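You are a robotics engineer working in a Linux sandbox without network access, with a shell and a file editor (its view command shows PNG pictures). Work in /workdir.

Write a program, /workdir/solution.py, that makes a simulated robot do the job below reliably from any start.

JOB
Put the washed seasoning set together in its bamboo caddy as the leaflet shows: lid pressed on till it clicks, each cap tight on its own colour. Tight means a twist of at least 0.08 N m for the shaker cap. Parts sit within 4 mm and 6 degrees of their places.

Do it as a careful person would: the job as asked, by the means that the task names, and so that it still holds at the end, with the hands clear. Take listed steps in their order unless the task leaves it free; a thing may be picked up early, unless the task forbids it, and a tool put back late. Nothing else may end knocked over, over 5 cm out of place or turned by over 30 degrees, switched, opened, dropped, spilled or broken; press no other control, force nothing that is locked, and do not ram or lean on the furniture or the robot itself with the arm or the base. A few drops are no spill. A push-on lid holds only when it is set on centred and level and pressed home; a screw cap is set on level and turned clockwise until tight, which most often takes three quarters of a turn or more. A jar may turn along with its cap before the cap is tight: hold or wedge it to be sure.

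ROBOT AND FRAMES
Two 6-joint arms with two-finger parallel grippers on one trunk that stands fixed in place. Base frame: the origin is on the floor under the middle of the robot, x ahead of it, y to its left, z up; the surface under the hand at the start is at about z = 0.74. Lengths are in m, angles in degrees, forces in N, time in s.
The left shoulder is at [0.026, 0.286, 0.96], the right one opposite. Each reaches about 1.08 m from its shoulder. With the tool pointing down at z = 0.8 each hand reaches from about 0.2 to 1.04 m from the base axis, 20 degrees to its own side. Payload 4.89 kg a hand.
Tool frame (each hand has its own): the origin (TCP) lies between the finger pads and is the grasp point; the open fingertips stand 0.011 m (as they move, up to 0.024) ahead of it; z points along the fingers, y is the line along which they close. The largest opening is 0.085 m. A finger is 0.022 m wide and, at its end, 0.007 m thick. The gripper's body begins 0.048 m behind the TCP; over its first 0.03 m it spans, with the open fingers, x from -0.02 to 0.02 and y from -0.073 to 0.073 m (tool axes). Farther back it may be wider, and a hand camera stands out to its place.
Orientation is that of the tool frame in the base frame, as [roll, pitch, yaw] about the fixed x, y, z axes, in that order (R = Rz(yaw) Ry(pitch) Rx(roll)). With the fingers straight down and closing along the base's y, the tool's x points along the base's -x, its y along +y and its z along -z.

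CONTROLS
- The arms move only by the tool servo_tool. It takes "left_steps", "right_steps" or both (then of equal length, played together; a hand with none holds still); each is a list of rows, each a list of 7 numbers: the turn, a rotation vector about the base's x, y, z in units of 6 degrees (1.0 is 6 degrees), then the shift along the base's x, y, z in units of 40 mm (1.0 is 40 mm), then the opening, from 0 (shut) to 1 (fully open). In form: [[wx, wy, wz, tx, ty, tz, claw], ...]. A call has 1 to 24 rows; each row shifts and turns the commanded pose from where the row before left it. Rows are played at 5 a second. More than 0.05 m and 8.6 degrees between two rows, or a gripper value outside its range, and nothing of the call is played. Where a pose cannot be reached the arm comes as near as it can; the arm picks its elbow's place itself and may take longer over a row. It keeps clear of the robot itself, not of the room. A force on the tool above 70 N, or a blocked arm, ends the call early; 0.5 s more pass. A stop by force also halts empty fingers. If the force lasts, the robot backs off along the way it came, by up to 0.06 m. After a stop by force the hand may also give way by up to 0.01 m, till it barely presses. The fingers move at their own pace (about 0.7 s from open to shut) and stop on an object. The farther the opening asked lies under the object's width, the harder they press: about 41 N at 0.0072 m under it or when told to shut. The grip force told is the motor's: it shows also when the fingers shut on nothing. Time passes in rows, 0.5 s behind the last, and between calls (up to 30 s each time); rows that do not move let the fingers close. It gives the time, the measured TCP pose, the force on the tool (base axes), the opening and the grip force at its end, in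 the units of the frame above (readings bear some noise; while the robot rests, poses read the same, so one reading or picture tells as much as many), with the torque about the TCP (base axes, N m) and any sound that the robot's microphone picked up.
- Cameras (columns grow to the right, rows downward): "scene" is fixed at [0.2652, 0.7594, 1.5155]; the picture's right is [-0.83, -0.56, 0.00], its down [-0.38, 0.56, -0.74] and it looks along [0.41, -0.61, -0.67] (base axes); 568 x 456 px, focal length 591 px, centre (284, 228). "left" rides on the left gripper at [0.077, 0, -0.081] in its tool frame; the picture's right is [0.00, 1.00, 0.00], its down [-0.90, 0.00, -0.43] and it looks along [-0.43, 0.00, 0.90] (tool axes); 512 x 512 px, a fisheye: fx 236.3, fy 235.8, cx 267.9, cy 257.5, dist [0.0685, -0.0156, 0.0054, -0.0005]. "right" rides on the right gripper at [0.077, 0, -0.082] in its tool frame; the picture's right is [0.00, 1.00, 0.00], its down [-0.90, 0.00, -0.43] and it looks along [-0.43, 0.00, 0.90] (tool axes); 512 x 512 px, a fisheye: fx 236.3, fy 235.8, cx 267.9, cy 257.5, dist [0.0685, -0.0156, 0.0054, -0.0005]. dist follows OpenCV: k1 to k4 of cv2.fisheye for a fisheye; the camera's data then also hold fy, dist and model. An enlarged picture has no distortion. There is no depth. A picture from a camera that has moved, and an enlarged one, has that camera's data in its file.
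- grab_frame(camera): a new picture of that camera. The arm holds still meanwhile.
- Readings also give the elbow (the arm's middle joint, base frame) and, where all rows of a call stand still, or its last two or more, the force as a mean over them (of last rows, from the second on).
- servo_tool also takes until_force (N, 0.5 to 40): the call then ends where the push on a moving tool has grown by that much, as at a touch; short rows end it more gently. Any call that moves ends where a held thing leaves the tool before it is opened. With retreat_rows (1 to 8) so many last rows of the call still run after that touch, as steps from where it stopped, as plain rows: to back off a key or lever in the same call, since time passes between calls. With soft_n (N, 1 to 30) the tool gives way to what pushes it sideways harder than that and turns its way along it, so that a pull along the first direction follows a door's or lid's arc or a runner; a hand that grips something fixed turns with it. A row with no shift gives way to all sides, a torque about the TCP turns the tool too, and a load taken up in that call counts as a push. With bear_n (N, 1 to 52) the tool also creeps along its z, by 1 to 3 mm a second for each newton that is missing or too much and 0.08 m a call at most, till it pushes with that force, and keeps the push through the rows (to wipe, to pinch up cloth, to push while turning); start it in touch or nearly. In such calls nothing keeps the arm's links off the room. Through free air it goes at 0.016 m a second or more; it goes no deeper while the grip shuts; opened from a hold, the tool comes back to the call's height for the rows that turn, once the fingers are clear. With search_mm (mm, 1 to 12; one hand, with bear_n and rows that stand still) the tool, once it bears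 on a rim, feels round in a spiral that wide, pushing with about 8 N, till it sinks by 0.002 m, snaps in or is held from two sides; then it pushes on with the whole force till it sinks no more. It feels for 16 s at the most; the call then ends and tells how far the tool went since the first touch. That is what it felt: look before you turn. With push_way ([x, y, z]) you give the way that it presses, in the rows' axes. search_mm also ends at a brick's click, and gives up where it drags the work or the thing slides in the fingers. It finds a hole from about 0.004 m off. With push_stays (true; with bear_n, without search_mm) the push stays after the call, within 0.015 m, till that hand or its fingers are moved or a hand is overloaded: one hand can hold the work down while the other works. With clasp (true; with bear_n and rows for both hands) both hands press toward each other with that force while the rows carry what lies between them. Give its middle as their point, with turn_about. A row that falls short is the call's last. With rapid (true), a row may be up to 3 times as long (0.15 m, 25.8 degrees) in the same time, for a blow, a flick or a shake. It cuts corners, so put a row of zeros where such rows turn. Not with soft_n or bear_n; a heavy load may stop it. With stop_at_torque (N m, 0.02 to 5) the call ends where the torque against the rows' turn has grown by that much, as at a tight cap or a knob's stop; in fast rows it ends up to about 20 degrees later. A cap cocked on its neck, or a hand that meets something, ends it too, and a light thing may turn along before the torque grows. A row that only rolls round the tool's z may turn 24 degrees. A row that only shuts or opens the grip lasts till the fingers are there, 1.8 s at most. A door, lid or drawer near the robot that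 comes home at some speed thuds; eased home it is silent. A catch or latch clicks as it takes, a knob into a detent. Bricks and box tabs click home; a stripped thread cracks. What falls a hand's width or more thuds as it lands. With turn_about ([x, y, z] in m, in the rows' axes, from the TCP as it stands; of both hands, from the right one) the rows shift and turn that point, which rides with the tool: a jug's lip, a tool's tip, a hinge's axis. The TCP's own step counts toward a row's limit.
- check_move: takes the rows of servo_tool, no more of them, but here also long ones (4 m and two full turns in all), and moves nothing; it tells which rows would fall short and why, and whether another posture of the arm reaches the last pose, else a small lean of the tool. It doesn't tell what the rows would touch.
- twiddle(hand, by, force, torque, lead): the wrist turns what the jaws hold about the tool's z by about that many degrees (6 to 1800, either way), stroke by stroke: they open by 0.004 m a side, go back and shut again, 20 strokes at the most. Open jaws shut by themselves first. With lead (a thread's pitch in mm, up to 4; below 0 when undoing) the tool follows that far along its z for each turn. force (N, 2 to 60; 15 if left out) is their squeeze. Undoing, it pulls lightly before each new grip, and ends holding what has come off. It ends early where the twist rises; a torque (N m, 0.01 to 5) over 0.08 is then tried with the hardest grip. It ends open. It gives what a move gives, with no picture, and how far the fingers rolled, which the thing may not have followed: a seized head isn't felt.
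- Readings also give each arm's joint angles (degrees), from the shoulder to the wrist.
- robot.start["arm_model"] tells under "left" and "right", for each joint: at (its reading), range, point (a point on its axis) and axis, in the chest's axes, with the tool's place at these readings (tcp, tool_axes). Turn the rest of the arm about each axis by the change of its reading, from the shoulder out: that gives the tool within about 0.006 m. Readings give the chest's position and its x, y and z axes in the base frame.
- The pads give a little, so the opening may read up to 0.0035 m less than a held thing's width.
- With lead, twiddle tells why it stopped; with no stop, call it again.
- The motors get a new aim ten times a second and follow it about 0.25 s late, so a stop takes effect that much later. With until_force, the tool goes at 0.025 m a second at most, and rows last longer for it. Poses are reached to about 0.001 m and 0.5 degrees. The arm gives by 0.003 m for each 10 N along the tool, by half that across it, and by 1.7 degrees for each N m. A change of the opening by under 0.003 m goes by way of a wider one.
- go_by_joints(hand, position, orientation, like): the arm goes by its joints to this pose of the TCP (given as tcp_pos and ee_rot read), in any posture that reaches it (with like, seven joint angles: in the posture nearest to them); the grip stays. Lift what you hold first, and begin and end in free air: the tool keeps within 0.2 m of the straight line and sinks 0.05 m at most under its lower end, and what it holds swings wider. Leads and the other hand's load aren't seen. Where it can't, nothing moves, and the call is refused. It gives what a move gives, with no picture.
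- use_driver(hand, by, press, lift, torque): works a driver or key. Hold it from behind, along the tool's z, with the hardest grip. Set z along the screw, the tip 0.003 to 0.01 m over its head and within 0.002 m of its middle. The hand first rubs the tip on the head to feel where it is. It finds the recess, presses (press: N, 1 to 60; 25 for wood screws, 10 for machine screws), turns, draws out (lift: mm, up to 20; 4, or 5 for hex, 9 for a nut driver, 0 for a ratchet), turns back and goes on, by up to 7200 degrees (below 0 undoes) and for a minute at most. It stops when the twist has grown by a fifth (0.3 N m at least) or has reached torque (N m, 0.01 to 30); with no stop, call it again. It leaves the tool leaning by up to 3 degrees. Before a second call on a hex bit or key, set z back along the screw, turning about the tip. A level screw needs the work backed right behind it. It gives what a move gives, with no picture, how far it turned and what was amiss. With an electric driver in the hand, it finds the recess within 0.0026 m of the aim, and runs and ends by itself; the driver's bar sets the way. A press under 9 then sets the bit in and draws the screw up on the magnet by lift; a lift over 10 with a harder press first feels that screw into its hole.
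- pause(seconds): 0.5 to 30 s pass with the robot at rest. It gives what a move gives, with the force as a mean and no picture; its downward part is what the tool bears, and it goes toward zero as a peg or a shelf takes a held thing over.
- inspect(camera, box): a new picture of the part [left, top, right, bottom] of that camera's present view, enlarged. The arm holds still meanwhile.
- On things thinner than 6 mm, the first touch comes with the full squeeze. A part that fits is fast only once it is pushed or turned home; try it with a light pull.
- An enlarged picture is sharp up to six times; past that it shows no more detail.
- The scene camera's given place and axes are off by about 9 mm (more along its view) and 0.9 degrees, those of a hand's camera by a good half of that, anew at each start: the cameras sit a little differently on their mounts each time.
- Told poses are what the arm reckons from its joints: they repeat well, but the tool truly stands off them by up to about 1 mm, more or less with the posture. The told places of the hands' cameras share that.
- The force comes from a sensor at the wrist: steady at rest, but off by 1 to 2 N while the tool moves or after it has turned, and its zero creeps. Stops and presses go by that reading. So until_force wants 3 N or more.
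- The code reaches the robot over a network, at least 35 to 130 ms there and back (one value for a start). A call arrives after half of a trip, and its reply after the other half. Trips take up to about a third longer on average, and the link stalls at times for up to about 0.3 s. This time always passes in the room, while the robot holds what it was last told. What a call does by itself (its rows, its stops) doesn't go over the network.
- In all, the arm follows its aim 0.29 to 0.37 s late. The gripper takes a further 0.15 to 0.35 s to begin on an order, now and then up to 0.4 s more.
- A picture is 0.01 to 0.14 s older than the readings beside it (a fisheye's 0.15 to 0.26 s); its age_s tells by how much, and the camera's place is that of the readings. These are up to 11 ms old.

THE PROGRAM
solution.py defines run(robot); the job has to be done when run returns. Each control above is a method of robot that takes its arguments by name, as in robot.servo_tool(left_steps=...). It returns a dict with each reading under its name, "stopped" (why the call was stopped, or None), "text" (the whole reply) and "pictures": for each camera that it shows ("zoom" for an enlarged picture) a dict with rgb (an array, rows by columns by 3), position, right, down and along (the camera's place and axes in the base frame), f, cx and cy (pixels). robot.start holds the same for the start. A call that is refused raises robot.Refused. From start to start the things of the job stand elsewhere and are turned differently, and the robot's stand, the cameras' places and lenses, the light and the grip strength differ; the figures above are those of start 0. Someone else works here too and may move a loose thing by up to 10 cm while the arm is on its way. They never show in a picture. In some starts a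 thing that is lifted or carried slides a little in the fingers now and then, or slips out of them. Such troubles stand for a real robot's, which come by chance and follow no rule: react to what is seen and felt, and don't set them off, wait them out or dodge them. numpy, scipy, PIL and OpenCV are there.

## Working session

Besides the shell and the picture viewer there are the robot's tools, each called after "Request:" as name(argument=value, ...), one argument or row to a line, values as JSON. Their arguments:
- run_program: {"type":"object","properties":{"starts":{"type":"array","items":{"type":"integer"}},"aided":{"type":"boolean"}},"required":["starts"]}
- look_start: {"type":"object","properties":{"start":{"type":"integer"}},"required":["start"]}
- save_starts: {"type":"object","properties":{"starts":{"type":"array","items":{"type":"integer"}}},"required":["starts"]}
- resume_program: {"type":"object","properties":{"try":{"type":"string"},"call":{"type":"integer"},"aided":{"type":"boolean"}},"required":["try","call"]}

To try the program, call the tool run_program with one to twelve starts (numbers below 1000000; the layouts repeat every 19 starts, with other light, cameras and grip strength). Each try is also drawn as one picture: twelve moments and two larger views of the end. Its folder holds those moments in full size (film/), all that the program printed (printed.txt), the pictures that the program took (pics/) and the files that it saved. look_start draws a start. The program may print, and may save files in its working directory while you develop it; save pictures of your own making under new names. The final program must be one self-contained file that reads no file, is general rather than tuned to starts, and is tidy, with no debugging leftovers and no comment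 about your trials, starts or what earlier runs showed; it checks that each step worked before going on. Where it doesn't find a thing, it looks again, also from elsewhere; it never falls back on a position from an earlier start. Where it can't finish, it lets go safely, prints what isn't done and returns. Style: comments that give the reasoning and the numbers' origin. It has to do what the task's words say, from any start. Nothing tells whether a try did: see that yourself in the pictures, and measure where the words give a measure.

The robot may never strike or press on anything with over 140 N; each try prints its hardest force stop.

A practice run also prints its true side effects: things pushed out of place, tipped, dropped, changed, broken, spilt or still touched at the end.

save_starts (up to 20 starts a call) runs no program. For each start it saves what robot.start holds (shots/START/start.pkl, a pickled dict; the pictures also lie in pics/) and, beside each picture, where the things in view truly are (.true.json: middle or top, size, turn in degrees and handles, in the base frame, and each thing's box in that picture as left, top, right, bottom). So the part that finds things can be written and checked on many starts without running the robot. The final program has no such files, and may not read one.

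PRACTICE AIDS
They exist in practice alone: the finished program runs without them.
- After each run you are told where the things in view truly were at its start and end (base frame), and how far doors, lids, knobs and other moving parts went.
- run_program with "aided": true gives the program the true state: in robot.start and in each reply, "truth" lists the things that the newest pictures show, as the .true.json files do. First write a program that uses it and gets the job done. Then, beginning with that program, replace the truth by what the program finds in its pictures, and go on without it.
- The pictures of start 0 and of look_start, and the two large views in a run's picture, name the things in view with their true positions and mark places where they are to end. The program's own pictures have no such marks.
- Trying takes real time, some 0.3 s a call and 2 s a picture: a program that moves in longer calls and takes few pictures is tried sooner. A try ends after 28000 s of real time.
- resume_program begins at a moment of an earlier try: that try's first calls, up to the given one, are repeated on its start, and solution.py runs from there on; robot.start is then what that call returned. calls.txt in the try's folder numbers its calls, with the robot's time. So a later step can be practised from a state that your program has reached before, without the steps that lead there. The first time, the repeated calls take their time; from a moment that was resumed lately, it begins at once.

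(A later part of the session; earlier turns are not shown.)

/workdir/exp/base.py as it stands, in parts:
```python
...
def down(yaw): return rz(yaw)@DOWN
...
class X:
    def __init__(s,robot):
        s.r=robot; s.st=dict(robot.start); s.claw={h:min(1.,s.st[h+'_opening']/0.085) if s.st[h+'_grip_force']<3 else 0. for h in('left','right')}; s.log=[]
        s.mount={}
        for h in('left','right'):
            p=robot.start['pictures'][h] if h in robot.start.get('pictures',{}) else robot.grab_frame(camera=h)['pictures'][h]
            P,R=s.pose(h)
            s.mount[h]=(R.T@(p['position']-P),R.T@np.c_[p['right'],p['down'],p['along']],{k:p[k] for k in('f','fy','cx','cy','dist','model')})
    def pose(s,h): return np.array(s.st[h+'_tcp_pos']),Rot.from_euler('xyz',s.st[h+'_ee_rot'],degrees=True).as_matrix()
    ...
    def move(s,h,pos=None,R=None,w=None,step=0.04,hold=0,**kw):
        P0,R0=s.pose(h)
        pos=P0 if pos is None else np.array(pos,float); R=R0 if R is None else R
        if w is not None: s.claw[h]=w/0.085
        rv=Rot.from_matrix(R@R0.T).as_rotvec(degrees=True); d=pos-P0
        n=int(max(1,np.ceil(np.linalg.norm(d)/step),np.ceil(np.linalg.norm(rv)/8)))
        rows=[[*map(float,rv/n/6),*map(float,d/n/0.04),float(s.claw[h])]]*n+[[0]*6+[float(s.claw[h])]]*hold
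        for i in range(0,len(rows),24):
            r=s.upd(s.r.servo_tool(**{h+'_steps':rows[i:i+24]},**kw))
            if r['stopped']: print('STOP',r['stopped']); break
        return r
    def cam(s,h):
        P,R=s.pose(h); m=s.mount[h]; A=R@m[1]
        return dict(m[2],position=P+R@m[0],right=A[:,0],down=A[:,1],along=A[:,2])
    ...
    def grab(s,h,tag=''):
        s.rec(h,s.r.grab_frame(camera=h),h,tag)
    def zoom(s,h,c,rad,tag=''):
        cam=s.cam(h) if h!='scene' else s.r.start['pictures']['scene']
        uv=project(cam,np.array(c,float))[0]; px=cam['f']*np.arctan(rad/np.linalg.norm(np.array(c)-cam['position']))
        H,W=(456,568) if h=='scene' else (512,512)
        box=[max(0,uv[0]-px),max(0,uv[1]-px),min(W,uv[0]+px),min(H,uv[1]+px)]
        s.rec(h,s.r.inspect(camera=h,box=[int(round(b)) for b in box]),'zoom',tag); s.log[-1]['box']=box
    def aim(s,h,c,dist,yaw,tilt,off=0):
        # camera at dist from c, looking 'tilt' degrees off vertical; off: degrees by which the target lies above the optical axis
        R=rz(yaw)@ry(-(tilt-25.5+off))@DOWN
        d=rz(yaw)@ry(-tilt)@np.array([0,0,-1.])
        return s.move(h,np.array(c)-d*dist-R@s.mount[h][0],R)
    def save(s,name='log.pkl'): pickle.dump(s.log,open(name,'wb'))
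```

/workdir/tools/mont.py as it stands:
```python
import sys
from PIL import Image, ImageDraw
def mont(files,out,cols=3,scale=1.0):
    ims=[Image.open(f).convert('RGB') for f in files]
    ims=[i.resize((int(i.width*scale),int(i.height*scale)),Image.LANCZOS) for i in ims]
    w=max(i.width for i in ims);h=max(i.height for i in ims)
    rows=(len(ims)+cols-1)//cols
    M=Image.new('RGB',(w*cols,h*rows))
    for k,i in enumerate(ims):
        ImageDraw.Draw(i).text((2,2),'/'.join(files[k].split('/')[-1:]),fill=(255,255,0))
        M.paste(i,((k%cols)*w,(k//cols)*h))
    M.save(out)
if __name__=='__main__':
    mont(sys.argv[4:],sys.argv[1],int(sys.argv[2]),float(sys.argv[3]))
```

Request:
run_program(
  starts=[0],
  aided=true,
)

```text
start 0: the program ran to its end; ended at 11 s after 22 calls; force stops 0; side effects: none; picture: runs/004_start0/film.png
truly, at the start (base frame, m): clear tub middle [0.802, 0.28, 0.776], turned 180.0 degrees; dipper well middle [0.622, -0.039, 0.763], turned 126.0 degrees; corner cup middle [0.564, -0.121, 0.765], turned 146.0 degrees; corner cup middle [0.642, -0.469, 0.765], turned -57.0 degrees; corner cup middle [0.73, -0.144, 0.765], turned 11.0 degrees; corner cup middle [0.951, -0.285, 0.765], turned -19.0 degrees; little dipper middle [0.611, 0.061, 0.77], turned 145.0 degrees; seal frame middle [0.627, 0.257, 0.745], turned -92.0 degrees; chilli shaker middle [0.632, -0.359, 0.78], turned 163.0 degrees; cumin shaker middle [0.761, -0.319, 0.78], turned 66.0 degrees; peppercorn shaker middle [0.684, -0.23, 0.78], turned -66.0 degrees; tub lid middle [0.719, 0.482, 0.756], turned -5.0 degrees; shaker cap middle [0.586, -0.21, 0.748], turned 61.0 degrees; shaker cap middle [0.603, 0.119, 0.748], turned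 46.0 degrees; shaker cap middle [0.825, -0.202, 0.748], turned 31.0 degrees; bamboo caddy middle [0.79, 0.047, 0.752], turned -90.0 degrees
truly, at the end (base frame, m): clear tub middle [0.802, 0.28, 0.776], turned 180.0 degrees; dipper well middle [0.622, -0.039, 0.763], turned 126.0 degrees; corner cup middle [0.564, -0.121, 0.765], turned 146.0 degrees; corner cup middle [0.642, -0.469, 0.765], turned -57.0 degrees; corner cup middle [0.73, -0.144, 0.765], turned 11.0 degrees; corner cup middle [0.951, -0.285, 0.765], turned -19.0 degrees; little dipper middle [0.611, 0.061, 0.77], turned 145.0 degrees; seal frame middle [0.627, 0.257, 0.745], turned -92.0 degrees; chilli shaker middle [0.632, -0.359, 0.78], turned 163.0 degrees; cumin shaker middle [0.761, -0.319, 0.78], turned 66.0 degrees; peppercorn shaker middle [0.684, -0.23, 0.78], turned -66.0 degrees; tub lid middle [0.719, 0.482, 0.756], turned -5.0 degrees; shaker cap middle [0.586, -0.21, 0.748], turned 61.0 degrees; shaker cap middle [0.603, 0.119, 0.748], turned 46.0 degrees; shaker cap middle [0.825, -0.202, 0.748], turned 31.0 degrees; bamboo caddy middle [0.79, 0.047, 0.752], turned -90.0 degrees
e reaches the last pose from here)', 'left hand would fall short': 'row 1 (row 1: joint 3 at its end (1 is at the shoulder); short by 0.687 m and 0.0 degrees; no clear posture reaches the last pose from here)', 'truth': [{'name': 'clear tub', 'centre': [0.802, 0.28, 0.776], 'size': [0.14, 0.14, 0.072], 'yaw': 180.0, 'tilt': 0, 'foot_top_z': [0.74, 0.812]}, {'name': 'dipper well', 'centre': [0.622, -0.039, 0.763], 'size': [0.029, 0.029, 0.046], 'yaw': 126.0, 'tilt': 0, 'foot_top_z': [0.74, 0.786]}, {'name': 'corner cup', 'centre': [0.564, -0.121, 0.765], 'size': [0.065, 0.065, 0.05], 'yaw': 146.0, 'tilt':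 0, 'foot_top_z': [0.74, 0.79]}, {'name': 'corner cup', 'centre': [0.642, -0.469, 0.765], 'size': [0.065, 0.065, 0.05], 'yaw': -57.0, 'tilt': 0, 'foot_top_z': [0.74, 0.79]}, {'name': 'corner cup', 'centre': [0.73, -0.144, 0.765], 'size': [0.065, 0.065, 0.05], 'yaw': 11.0, 'tilt': 0, 'foot_top_z': [0.74, 0.79]}, {'name': 'corner cup', 'centre': [0.951, -0.285, 0.765], 'size': [0.065, 0.065, 0.05], 'yaw': -19.0, 'tilt': 0, 'foot_top_z': [0.74, 0.79]}, {'name': 'little dipper', 'centre': [0.611, 0.061, 0.77], 'size': [0.02, 0.02, 0.06], 'yaw': 145.0, 'tilt': 0, 'foot_top_z': [0.74, 0.8]}, {'name': 'seal frame', 'centre': [0.627, 0.257, 0.745], 'size': [0.144, 0.144, 0.01], 'yaw': -92.0, 'tilt': 0, 'foot_top_z': [0.74, 0.75]}, {'name': 'chilli shaker', 'centre': [0.632, -0.359, 0.78], 'size': [0.042, 0.042, 0.081], 'yaw': 163.0, 'tilt': 0, 'foot_top_z': [0.74, 0.821]}, {'name': 'cumin shaker', 'centre': [0.761, -0.319, 0.78], 'size': [0.042, 0.042, 0.081], 'yaw': 66.0, 'tilt': 0, 'foot_top_z': [0.74, 0.821]}, {'name': 'peppercorn shaker', 'centre': [0.684, -0.23, 0.78], 'size': [0.042, 0.042, 0.081], 'yaw': -66.0, 'tilt': 0, 'foot_top_z': [0.74, 0.821]}, {'name': 'tub lid', 'centre': [0.719, 0.482, 0.756], 'size': [0.14, 0.14, 0.033], 'yaw': -5.0, 'tilt': 0, 'foot_top_z': [0.74, 0.773]}, {'name': 'shaker cap', 'centre': [0.586, -0.21, 0.748], 'size': [0.037, 0.037, 0.017], 'yaw': 61.0, 'tilt': 0, 'foot_top_z': [0.74, 0.757]}, {'name': 'shaker cap', 'centre': [0.603, 0.119, 0.748], 'size': [0.037, 0.037, 0.017], 'yaw': 46.0, 'tilt': 0, 'foot_top_z': [0.74, 0.757]}, {'name': 'shaker cap', 'centre': [0.825, -0.202, 0.748], 'size': [0.037, 0.037, 0.017], 'yaw': 31.0, 'tilt': 0, 'foot_top_z': [0.74, 0.757]}, {'name': 'bamboo caddy', 'centre': [0.79, 0.047, 0.752], 'size': [0.239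, 0.196, 0.024], 'yaw': -90.0, 'tilt': 0, 'foot_top_z': [0.74, 0.764]}], 'pictures': {}}
```

```bash
cd /workdir; D=$(ls -d runs/* | tail -1); ls $D $D/pics | tr '\n' ' '; cut -c1-900 $D/printed.txt | head -90
```

```text
runs/004_start0: calls.txt film film.png log.pkl pics printed.txt solution.py  runs/004_start0/pics: 000_left.json 000_left.png 000_right.json 000_right.png 000_scene.json 000_scene.png 003_left.json 003_left.png 004_zoom.json 004_zoom.png 005_zoom.json 005_zoom.png 006_zoom.json 006_zoom.png 007_zoom.json 007_zoom.png 008_zoom.json 008_zoom.png 009_zoom.json 009_zoom.png 010_zoom.json 010_zoom.png 011_zoom.json 011_zoom.png 012_zoom.json 012_zoom.png 013_zoom.json 013_zoom.png 014_zoom.json 014_zoom.png 015_zoom.json 015_zoom.png 016_zoom.json 016_zoom.png t: 1.6
left_tcp_pos: [0.6128, 0.1413, 1.0641]
left_ee_rot: [-180.0, -0.1, 179.9]
left_ft_force: [0.1, 0.1, 0.3]
left_ft_torque: [-0.01, -0.02, -0.01]
left_opening: 0.0852
left_grip_force: 0.1
left_joint angles: [14.2, 16.1, 0.0, 83.0, 99.1, 90.0, 14.2]
left_elbow: [0.1721, 0.384, 1.3679]
right_tcp_pos: [0.5496, -0.5001, 1.0503]
right_ee_rot: [-180.0, 0.2, -180.0]
right_ft_force: [-0.9, 0.3, -0.1]
right_ft_torque: [-0.03, -0.13, 0.0]
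right_opening: 0.0852
right_grip_force: 0.0
right_joint angles: [-25.0, -0.5, 0.0, 104.3, 104.0, 89.9, -25.0]
right_elbow: [0.0589, -0.412, 1.3849]
right joints allow a turn about the tool's z of: [200.0, -150.0]
chest position: [0.0001, 0.0, 0.96]
chest axes: [[1.0, -0.0001, 0.0001], [0.0001, 1.0, 0.0], [-0.0001, 0.0, 1.0]] ['stopped', 'text', 't', 'left_tcp_pos', 'left_ee_rot', 'left_ft_force', 'left_ft_torque', 'left_opening', 'left_grip_force', 'left_joint angles', 'left_elbow', 'right_tcp_pos', 'right_ee_rot', 'right_ft_force', 'right_ft_torque', 'right_opening', 'right_grip_force', 'right_joint angles', 'right_elbow', "right joints allow a turn about the tool's z of", 'chest position', 'chest axes', 'truth', 'pictures'] [] <class 'dict'> 0.8971507549285889
t: 3.5
left_tcp_pos: [0.8151, 0.0302, 1.0843]
left_ee_rot: [179.7, 37.3, -180.0]
left_ft_force: [-0.3, -1.3, -0.8]
left_ft_torque: [0.12, -0.12, 0.1]
left_opening: 0.0852
left_grip_force: 0.0
left_joint angles: [22.0, 35.4, 0.0, 67.4, 138.0, 103.4, 17.8]
left_elbow: [0.286, 0.3209, 1.3062]
right_tcp_pos: [0.55, -0.4998, 1.0502]
right_ee_rot: [-179.8, 0.1, -180.0]
right_ft_force: [-0.5, -0.2, -0.2]
right_ft_torque: [0.04, -0.08, 0.01]
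right_opening: 0.0852
right_grip_force: 0.0
right_joint angles: [-24.8, -0.4, 0.0, 104.2, 103.9, 90.1, -24.9]
right_elbow: [0.0601, -0.4118, 1.3851]
left joints allow a turn about the tool's z of: [190.0, -150.0]
chest position: [0.0002, 0.0, 0.96]
chest axes: [[1.0, -0.0001, 0.0], [0.0001, 1.0, 0.0], [0.0, 0.0, 1.0]]
taken
1.87 times; it has an f, cx and cy of its own [np.float64(152.76086525470092), np.float64(111.03896978879726), np.float64(380.2316076299992), np.float64(338.5097121640955)] {'position': array([0.705 , 0.0303, 1.1007]), 'right': array([-0.0032,  1.    ,  0.0045]), 'down': array([ 0.4554, -0.0026,  0.8903]), 'along': array([ 0.8903,  0.0049, -0.4554]), 'f': 441.5, 'cx': 259.5, 'cy': 337.1, 'age_s': 0.246}
t: 6.6
left_tcp_pos: [0.7503, 0.0502, 0.9788]
left_ee_rot: [-179.7, 0.5, -179.8]
left_ft_force: [1.1, -0.5, 0.9]
left_ft_torque: [0.08, 0.17, -0.01]
left_opening: 0.0852
left_grip_force: 0.0
left_joint angles: [18.3, 41.4, 0.0, 57.2, 99.2, 89.9, 18.5]
left_elbow: [0.325, 0.325, 1.279]
right_tcp_pos: [0.5501, -0.4998, 1.0501]
right_ee_rot: [-179.9, 0.1, -180.0]
right_ft_force: [-0.5, 0.2, -0.4]
right_ft_torque: [-0.02, -0.09, 0.02]
right_opening: 0.0852
right_grip_force: 0.1
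right_joint angles: [-24.8, -0.4, 0.0, 104.2, 103.9, 90.1, -24.9]
right_elbow: [0.0601, -0.4118, 1.3851]
left joints allow a turn about the tool's z of: [190.0, -150.0]
chest position: [0.0003, 0.0, 0.96]
chest axes: [[1.0, 0.0, -0.0001], [0.0, 1.0, 0.0], [0.0001, 0.0, 1.0]]
[0.7504, 0.0503, 0.9799] [-179.8, -0.2, -179.8] 7.6
[0.7497, 0.0497, 0.98] [179.9, 0.2, 179.6] 8.5
[0.7504, 0.0502, 0.9802] [-179.8, -0.2, -179.9] 9.5
t: 11.1
left_tcp_pos: [0.7504, 0.0501, 0.9801]
left_ee_rot: [-179.8, -0.2, -179.9]
left_ft_force: [0.7, -0.2, 1.0]
left_mean force: [0.78, -0.3, 1.1]
left_ft_torque: [0.03, 0.09, -0.04]
left_opening: 0.0852
left_grip_force: 0.0
left_joint angles: [18.2, 41.9, 0.0, 56.0, 97.7, 89.8, 18.3]
left_elbow: [0.327, 0.324, 1.2759]
right_tcp_pos: [0.55, -0.4998, 1.0501]
right_ee_rot: [-179.9, 0.1, -180.0]
right_ft_force: [-0.5, 0.1, -0.2]
right_mean force: [-0.41, -0.1, -0.14]
right_ft_torque: [0.0, -0.08, 0.0]
right_opening: 0.0852
right_grip_force: 0.0
right_joint angles: [-24.8, -0.4, 0.0, 104.2, 103.9, 90.1, -24.9]
right_elbow: [0.0601, -0.4118, 1.3851]
chest position: [0.0002, 0.0, 0.96]
chest axes: [[1.0, 0.0, 0.0], [0.0, 1.0, 0.0], [0.0, 0.0, 1.0]]
{'stopped': None, 'text': 'left hand would fall short: row 1 (row 1: joint 3 at its end (1 is at the shoulder); short by 0.687 m and 0.0 degrees; no clear posture reaches the last pose from here)', 'left hand would fall short': 'row 1 (row 1: joint 3 at its end (1 is at the shoulder); short by 0.687 m and 0.0 degrees; no clear posture reaches the last pose from here)', 'truth': [{'name': 'clear tub', 'centre': [0.802, 0.28, 0.776], 'size': [0.14, 0.14, 0.072], 'yaw': 180.0, 'tilt': 0, 'foot_top_z': [0.74, 0.812]}, {'name': 'dipper well', 'centre': [0.622, -0.039, 0.763], 'size': [0.029, 0.029, 0.046], 'yaw': 126.0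, 'tilt': 0, 'foot_top_z': [0.74, 0.786]}, {'name': 'corner cup', 'centre': [0.564, -0.121, 0.765], 'size': [0.065, 0.065, 0.05], 'yaw': 146.0, 'tilt': 0, 'foot_top_z': [0.74, 0.79]}, {'name': 'corner cup', 'centre': [0.642, -0.469, 0.765], 'size': [0.065, 0.065, 0.05], 'yaw': -
```

```bash
cd /workdir; P=runs/004_start0/pics; python3 tools/mont.py v/a.png 4 0.95 $P/00[5-9]_zoom.png $P/01[0-6]_zoom.png
```

```text
(no output)
```

View /workdir/v/a.png

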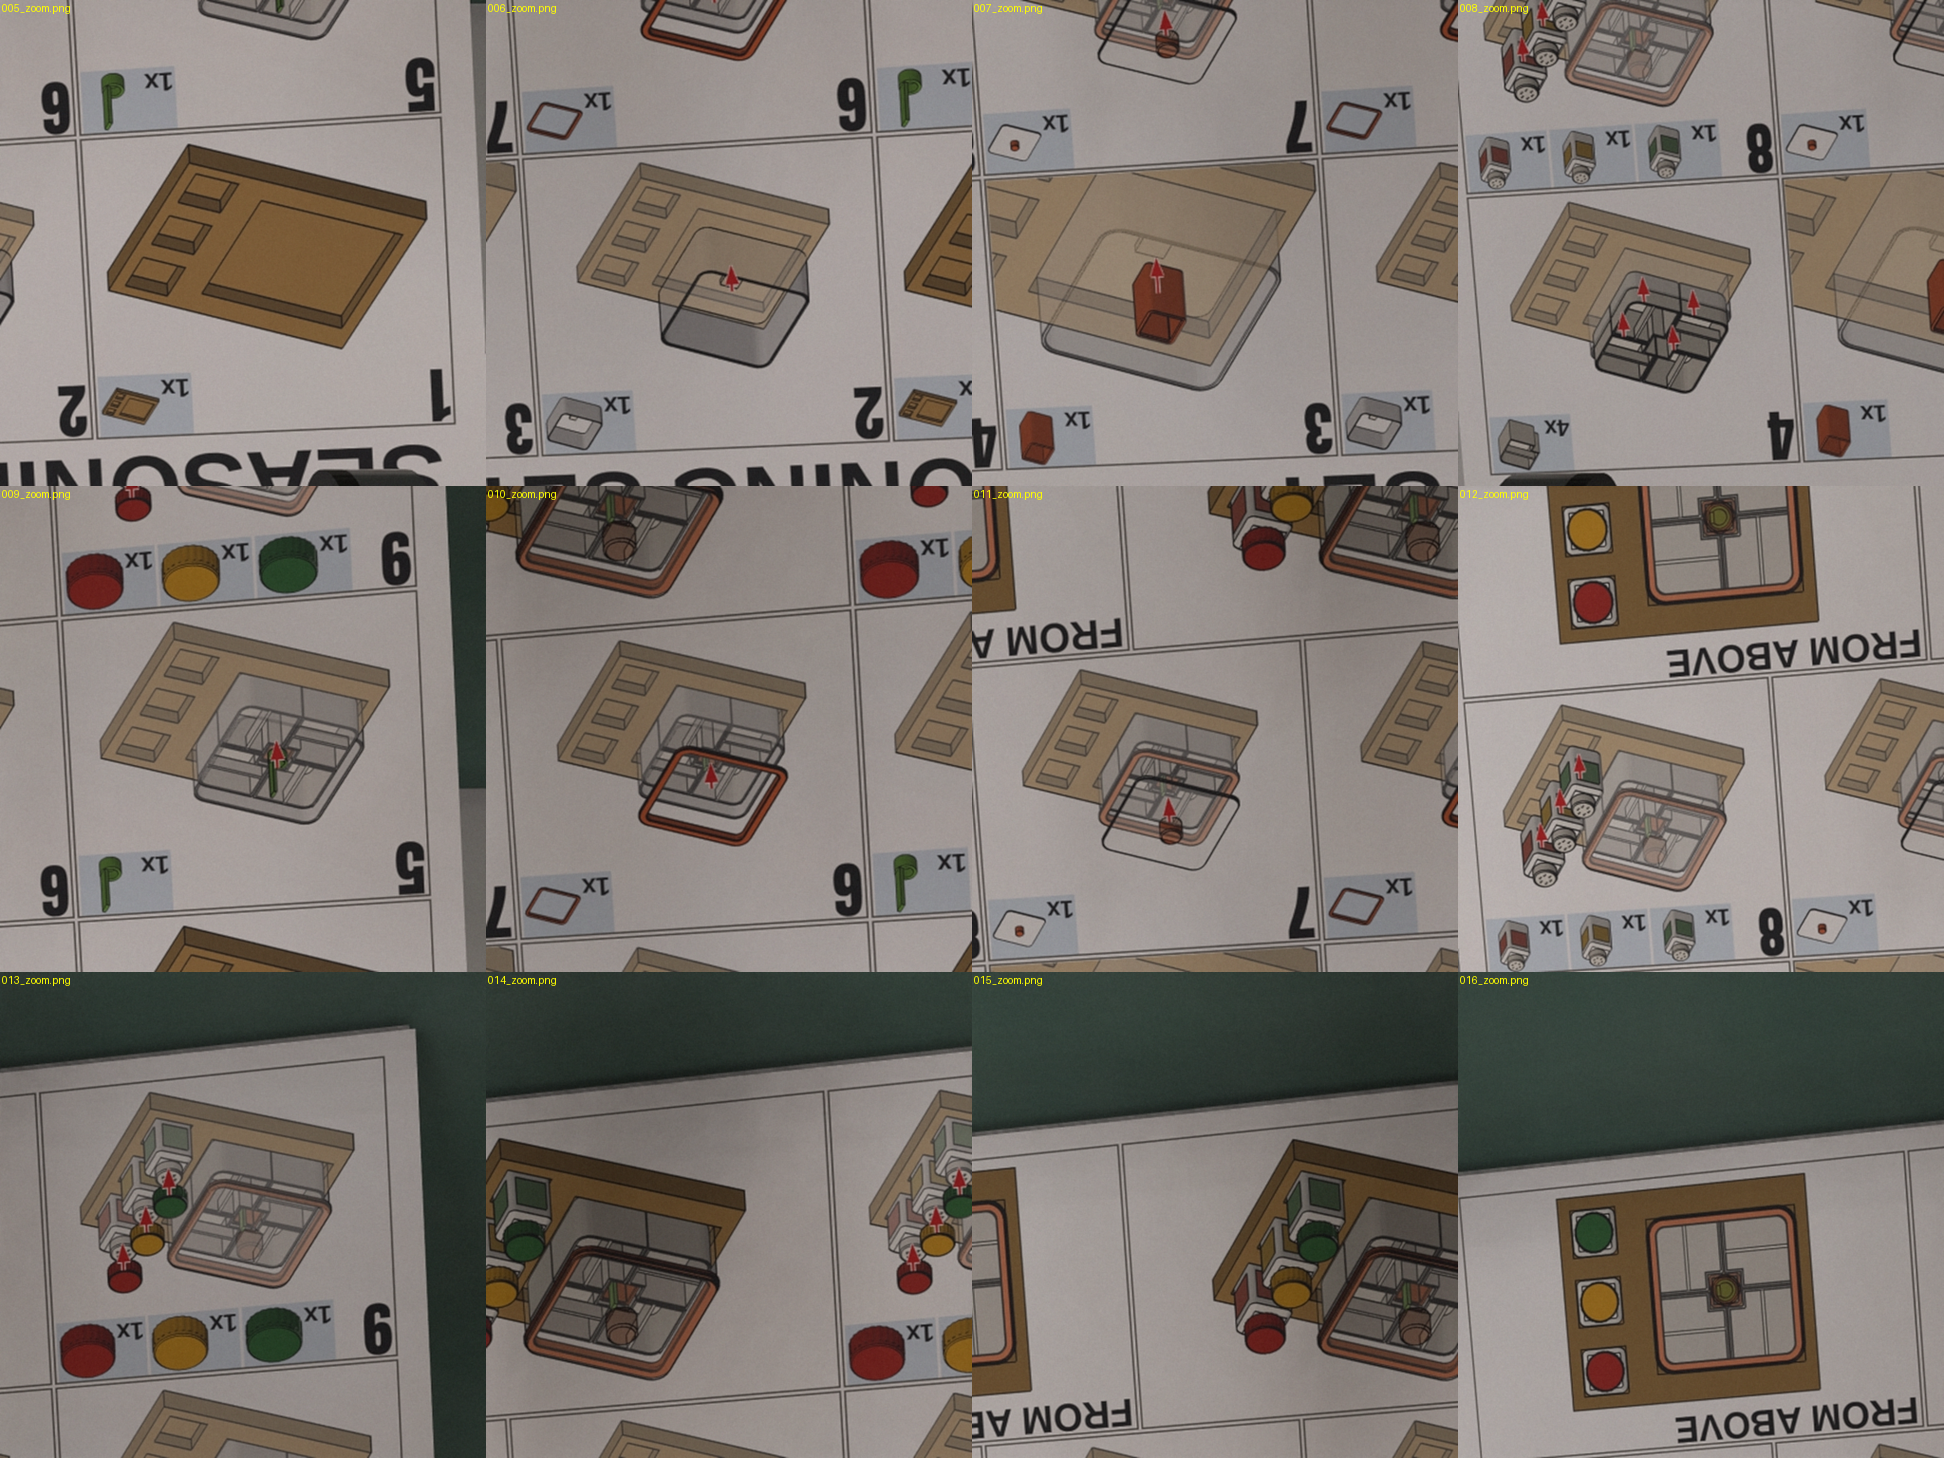

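```bash
cd /workdir; python3 - <<'EOF'
s=open('exp/base.py').read()
s=s.replace("s.mount={}\n","s.mount={}; s.cmd={h:s.pose(h) for h in('left','right')}\n")
s=s.replace("        P0,R0=s.pose(h)\n        pos=P0","        P0,R0=s.cmd[h]\n        pos=P0")
s=s.replace("            if r['stopped']: print('STOP',r['stopped']); break\n","            if r['stopped']:\n                print('STOP',r['stopped']); s.cmd[h]=s.pose(h); return r\n        s.cmd[h]=(pos,R)\n")
open('exp/base.py','w').write(s)
EOF
cat > exp/e2.py <<'EOF'
def run(robot):
    x=X(robot)
    T=robot.start['truth']
    def f(n,i=0): return np.array([t for t in T if t['name']==n][i]['centre'])
    x.move('right',[0.5,-0.55,1.05],down(0))
    C=np.array([1.05,0.03,0.86])
    x.aim('left',[1.0,0.0,0.80],0.27,0,50,off=10)
    up=np.array([0.5,0,0.866])
    x.grab('left','leaflet')
    x.zoom('left',C-up*0.095+[0.01,-0.125,0],0.05,'leaflet');x.zoom('left',C-up*0.095+[0,0,0],0.05,'leaflet')
    x.move('left',[0.75,0.05,1.05],down(0))
    x.move('left',None,down(-100))
    yaws=[-135,-45,45,135]
    for n,d,rad in (('bamboo caddy',0.30,0.16),('seal frame',0.26,0.11),('tub lid',0.26,0.11),('clear tub',0.26,0.115),('little dipper',0.22,0.04),('dipper well',0.22,0.04),('corner cup',0.22,0.058),('shaker cap',0.23,0.04),('peppercorn shaker',0.22,0.045)):
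        c=f(n,1 if n=='shaker cap' else 0)
        for y,t in zip(yaws,(15,25,0,40)):
            x.aim('left',c,d+(0.03 if t==40 else 0),y,t,off=max(25.5-t,8))
            x.zoom('left',c,rad,n)
        x.grab('left',n)
        yaws=yaws[::-1]
    x.move('left',[0.6,0.4,1.05],down(0))
    for w in (0.085,0.04,0.0):
        x.move('left',w=w,hold=3)
        x.grab('left','fingers')
        x.zoom('left',x.pose('left')[0],0.06,'fingers')
    # side views of the left hand from the right hand's camera
    x.move('left',[0.6,0.15,1.0],down(0),w=0.085)
    x.aim('right',[0.6,0.15,1.07],0.40,90,85,off=10)
    x.zoom('right',[0.6,0.15,1.08],0.13,'hand')
    x.move('left',None,down(90))
    for w in (0.085,0.04,0.0):
        x.move('left',w=w,hold=3)
        x.zoom('right',[0.6,0.15,1.05],0.09,'hand')
    x.move('left',None,down(0));x.move('left',None,down(-90))
    x.zoom('right',[0.6,0.15,1.05],0.09,'hand')
    x.save()
EOF
cat exp/base.py exp/e2.py > solution.py
```

```text
(no output)
```

Request:
run_program(
  starts=[0],
  aided=true,
)

```text
start 0: the program ran to its end; ended at 148 s after 111 calls; force stops 0; side effects: none; picture: runs/005_start0/film.png
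truly, at the start (base frame, m): clear tub middle [0.802, 0.28, 0.776], turned 180.0 degrees; dipper well middle [0.622, -0.039, 0.763], turned 126.0 degrees; corner cup middle [0.564, -0.121, 0.765], turned 146.0 degrees; corner cup middle [0.642, -0.469, 0.765], turned -57.0 degrees; corner cup middle [0.73, -0.144, 0.765], turned 11.0 degrees; corner cup middle [0.951, -0.285, 0.765], turned -19.0 degrees; little dipper middle [0.611, 0.061, 0.77], turned 145.0 degrees; seal frame middle [0.627, 0.257, 0.745], turned -92.0 degrees; chilli shaker middle [0.632, -0.359, 0.78], turned 163.0 degrees; cumin shaker middle [0.761, -0.319, 0.78], turned 66.0 degrees; peppercorn shaker middle [0.684, -0.23, 0.78], turned -66.0 degrees; tub lid middle [0.719, 0.482, 0.756], turned -5.0 degrees; shaker cap middle [0.586, -0.21, 0.748], turned 61.0 degrees; shaker cap middle [0.603, 0.119, 0.748], turned 46.0 degrees; shaker cap middle [0.825, -0.202, 0.748], turned 31.0 degrees; bamboo caddy middle [0.79, 0.047, 0.752], turned -90.0 degrees
truly, at the end (base frame, m): clear tub middle [0.802, 0.28, 0.776], turned 180.0 degrees; dipper well middle [0.622, -0.039, 0.763], turned 126.0 degrees; corner cup middle [0.564, -0.121, 0.765], turned 146.0 degrees; corner cup middle [0.642, -0.469, 0.765], turned -57.0 degrees; corner cup middle [0.73, -0.144, 0.765], turned 11.0 degrees; corner cup middle [0.951, -0.285, 0.765], turned -19.0 degrees; little dipper middle [0.611, 0.061, 0.77], turned 145.0 degrees; seal frame middle [0.627, 0.257, 0.745], turned -92.0 degrees; chilli shaker middle [0.632, -0.359, 0.78], turned 163.0 degrees; cumin shaker middle [0.761, -0.319, 0.78], turned 66.0 degrees; peppercorn shaker middle [0.684, -0.23, 0.78], turned -66.0 degrees; tub lid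 middle [0.719, 0.482, 0.756], turned -5.0 degrees; shaker cap middle [0.586, -0.21, 0.748], turned 61.0 degrees; shaker cap middle [0.603, 0.119, 0.748], turned 46.0 degrees; shaker cap middle [0.825, -0.202, 0.748], turned 31.0 degrees; bamboo caddy middle [0.79, 0.047, 0.752], turned -90.0 degrees
```

```bash
cd /workdir; cat > tools/lm.py <<'EOF'
import sys,pickle,numpy as np
from PIL import Image, ImageDraw
def grid(ims,out,cols=4,scale=1.0,labels=None,gamma=1.0):
    ims=[Image.fromarray(np.uint8(255*(np.clip(i,0,255)/255.)**gamma)) for i in ims]
    ims=[i.convert('RGB').resize((int(i.width*scale),int(i.height*scale)),Image.LANCZOS) for i in ims]
    w=max(i.width for i in ims);h=max(i.height for i in ims); cols=min(cols,len(ims))
    M=Image.new('RGB',(w*cols,h*((len(ims)+cols-1)//cols)))
    for k,i in enumerate(ims):
        if labels: ImageDraw.Draw(i).text((2,2),str(labels[k]),fill=(255,255,0))
        M.paste(i,((k%cols)*w,(k//cols)*h))
    M.save(out)
if __name__=='__main__':
    L=pickle.load(open(sys.argv[1],'rb')); tags=sys.argv[5].split(',')
    S=[(i,l) for i,l in enumerate(L) if (l['tag'] in tags and 'dist' not in l['pic']) or str(i) in tags or tags==['all']]
    grid([l['pic']['rgb'] for i,l in S],sys.argv[2],int(sys.argv[3]),float(sys.argv[4]),[f"{i} {l['tag']}" for i,l in S],0.8)
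EOF
D=$(ls -d runs/* | tail -1); python3 tools/lm.py $D/log.pkl v/a.png 4 0.8 "little dipper,dipper well,corner cup,peppercorn shaker";  python3 tools/lm.py $D/log.pkl v/b.png 4 0.9 "leaflet,fingers,hand,48,52"
```

```text
(no output)
```

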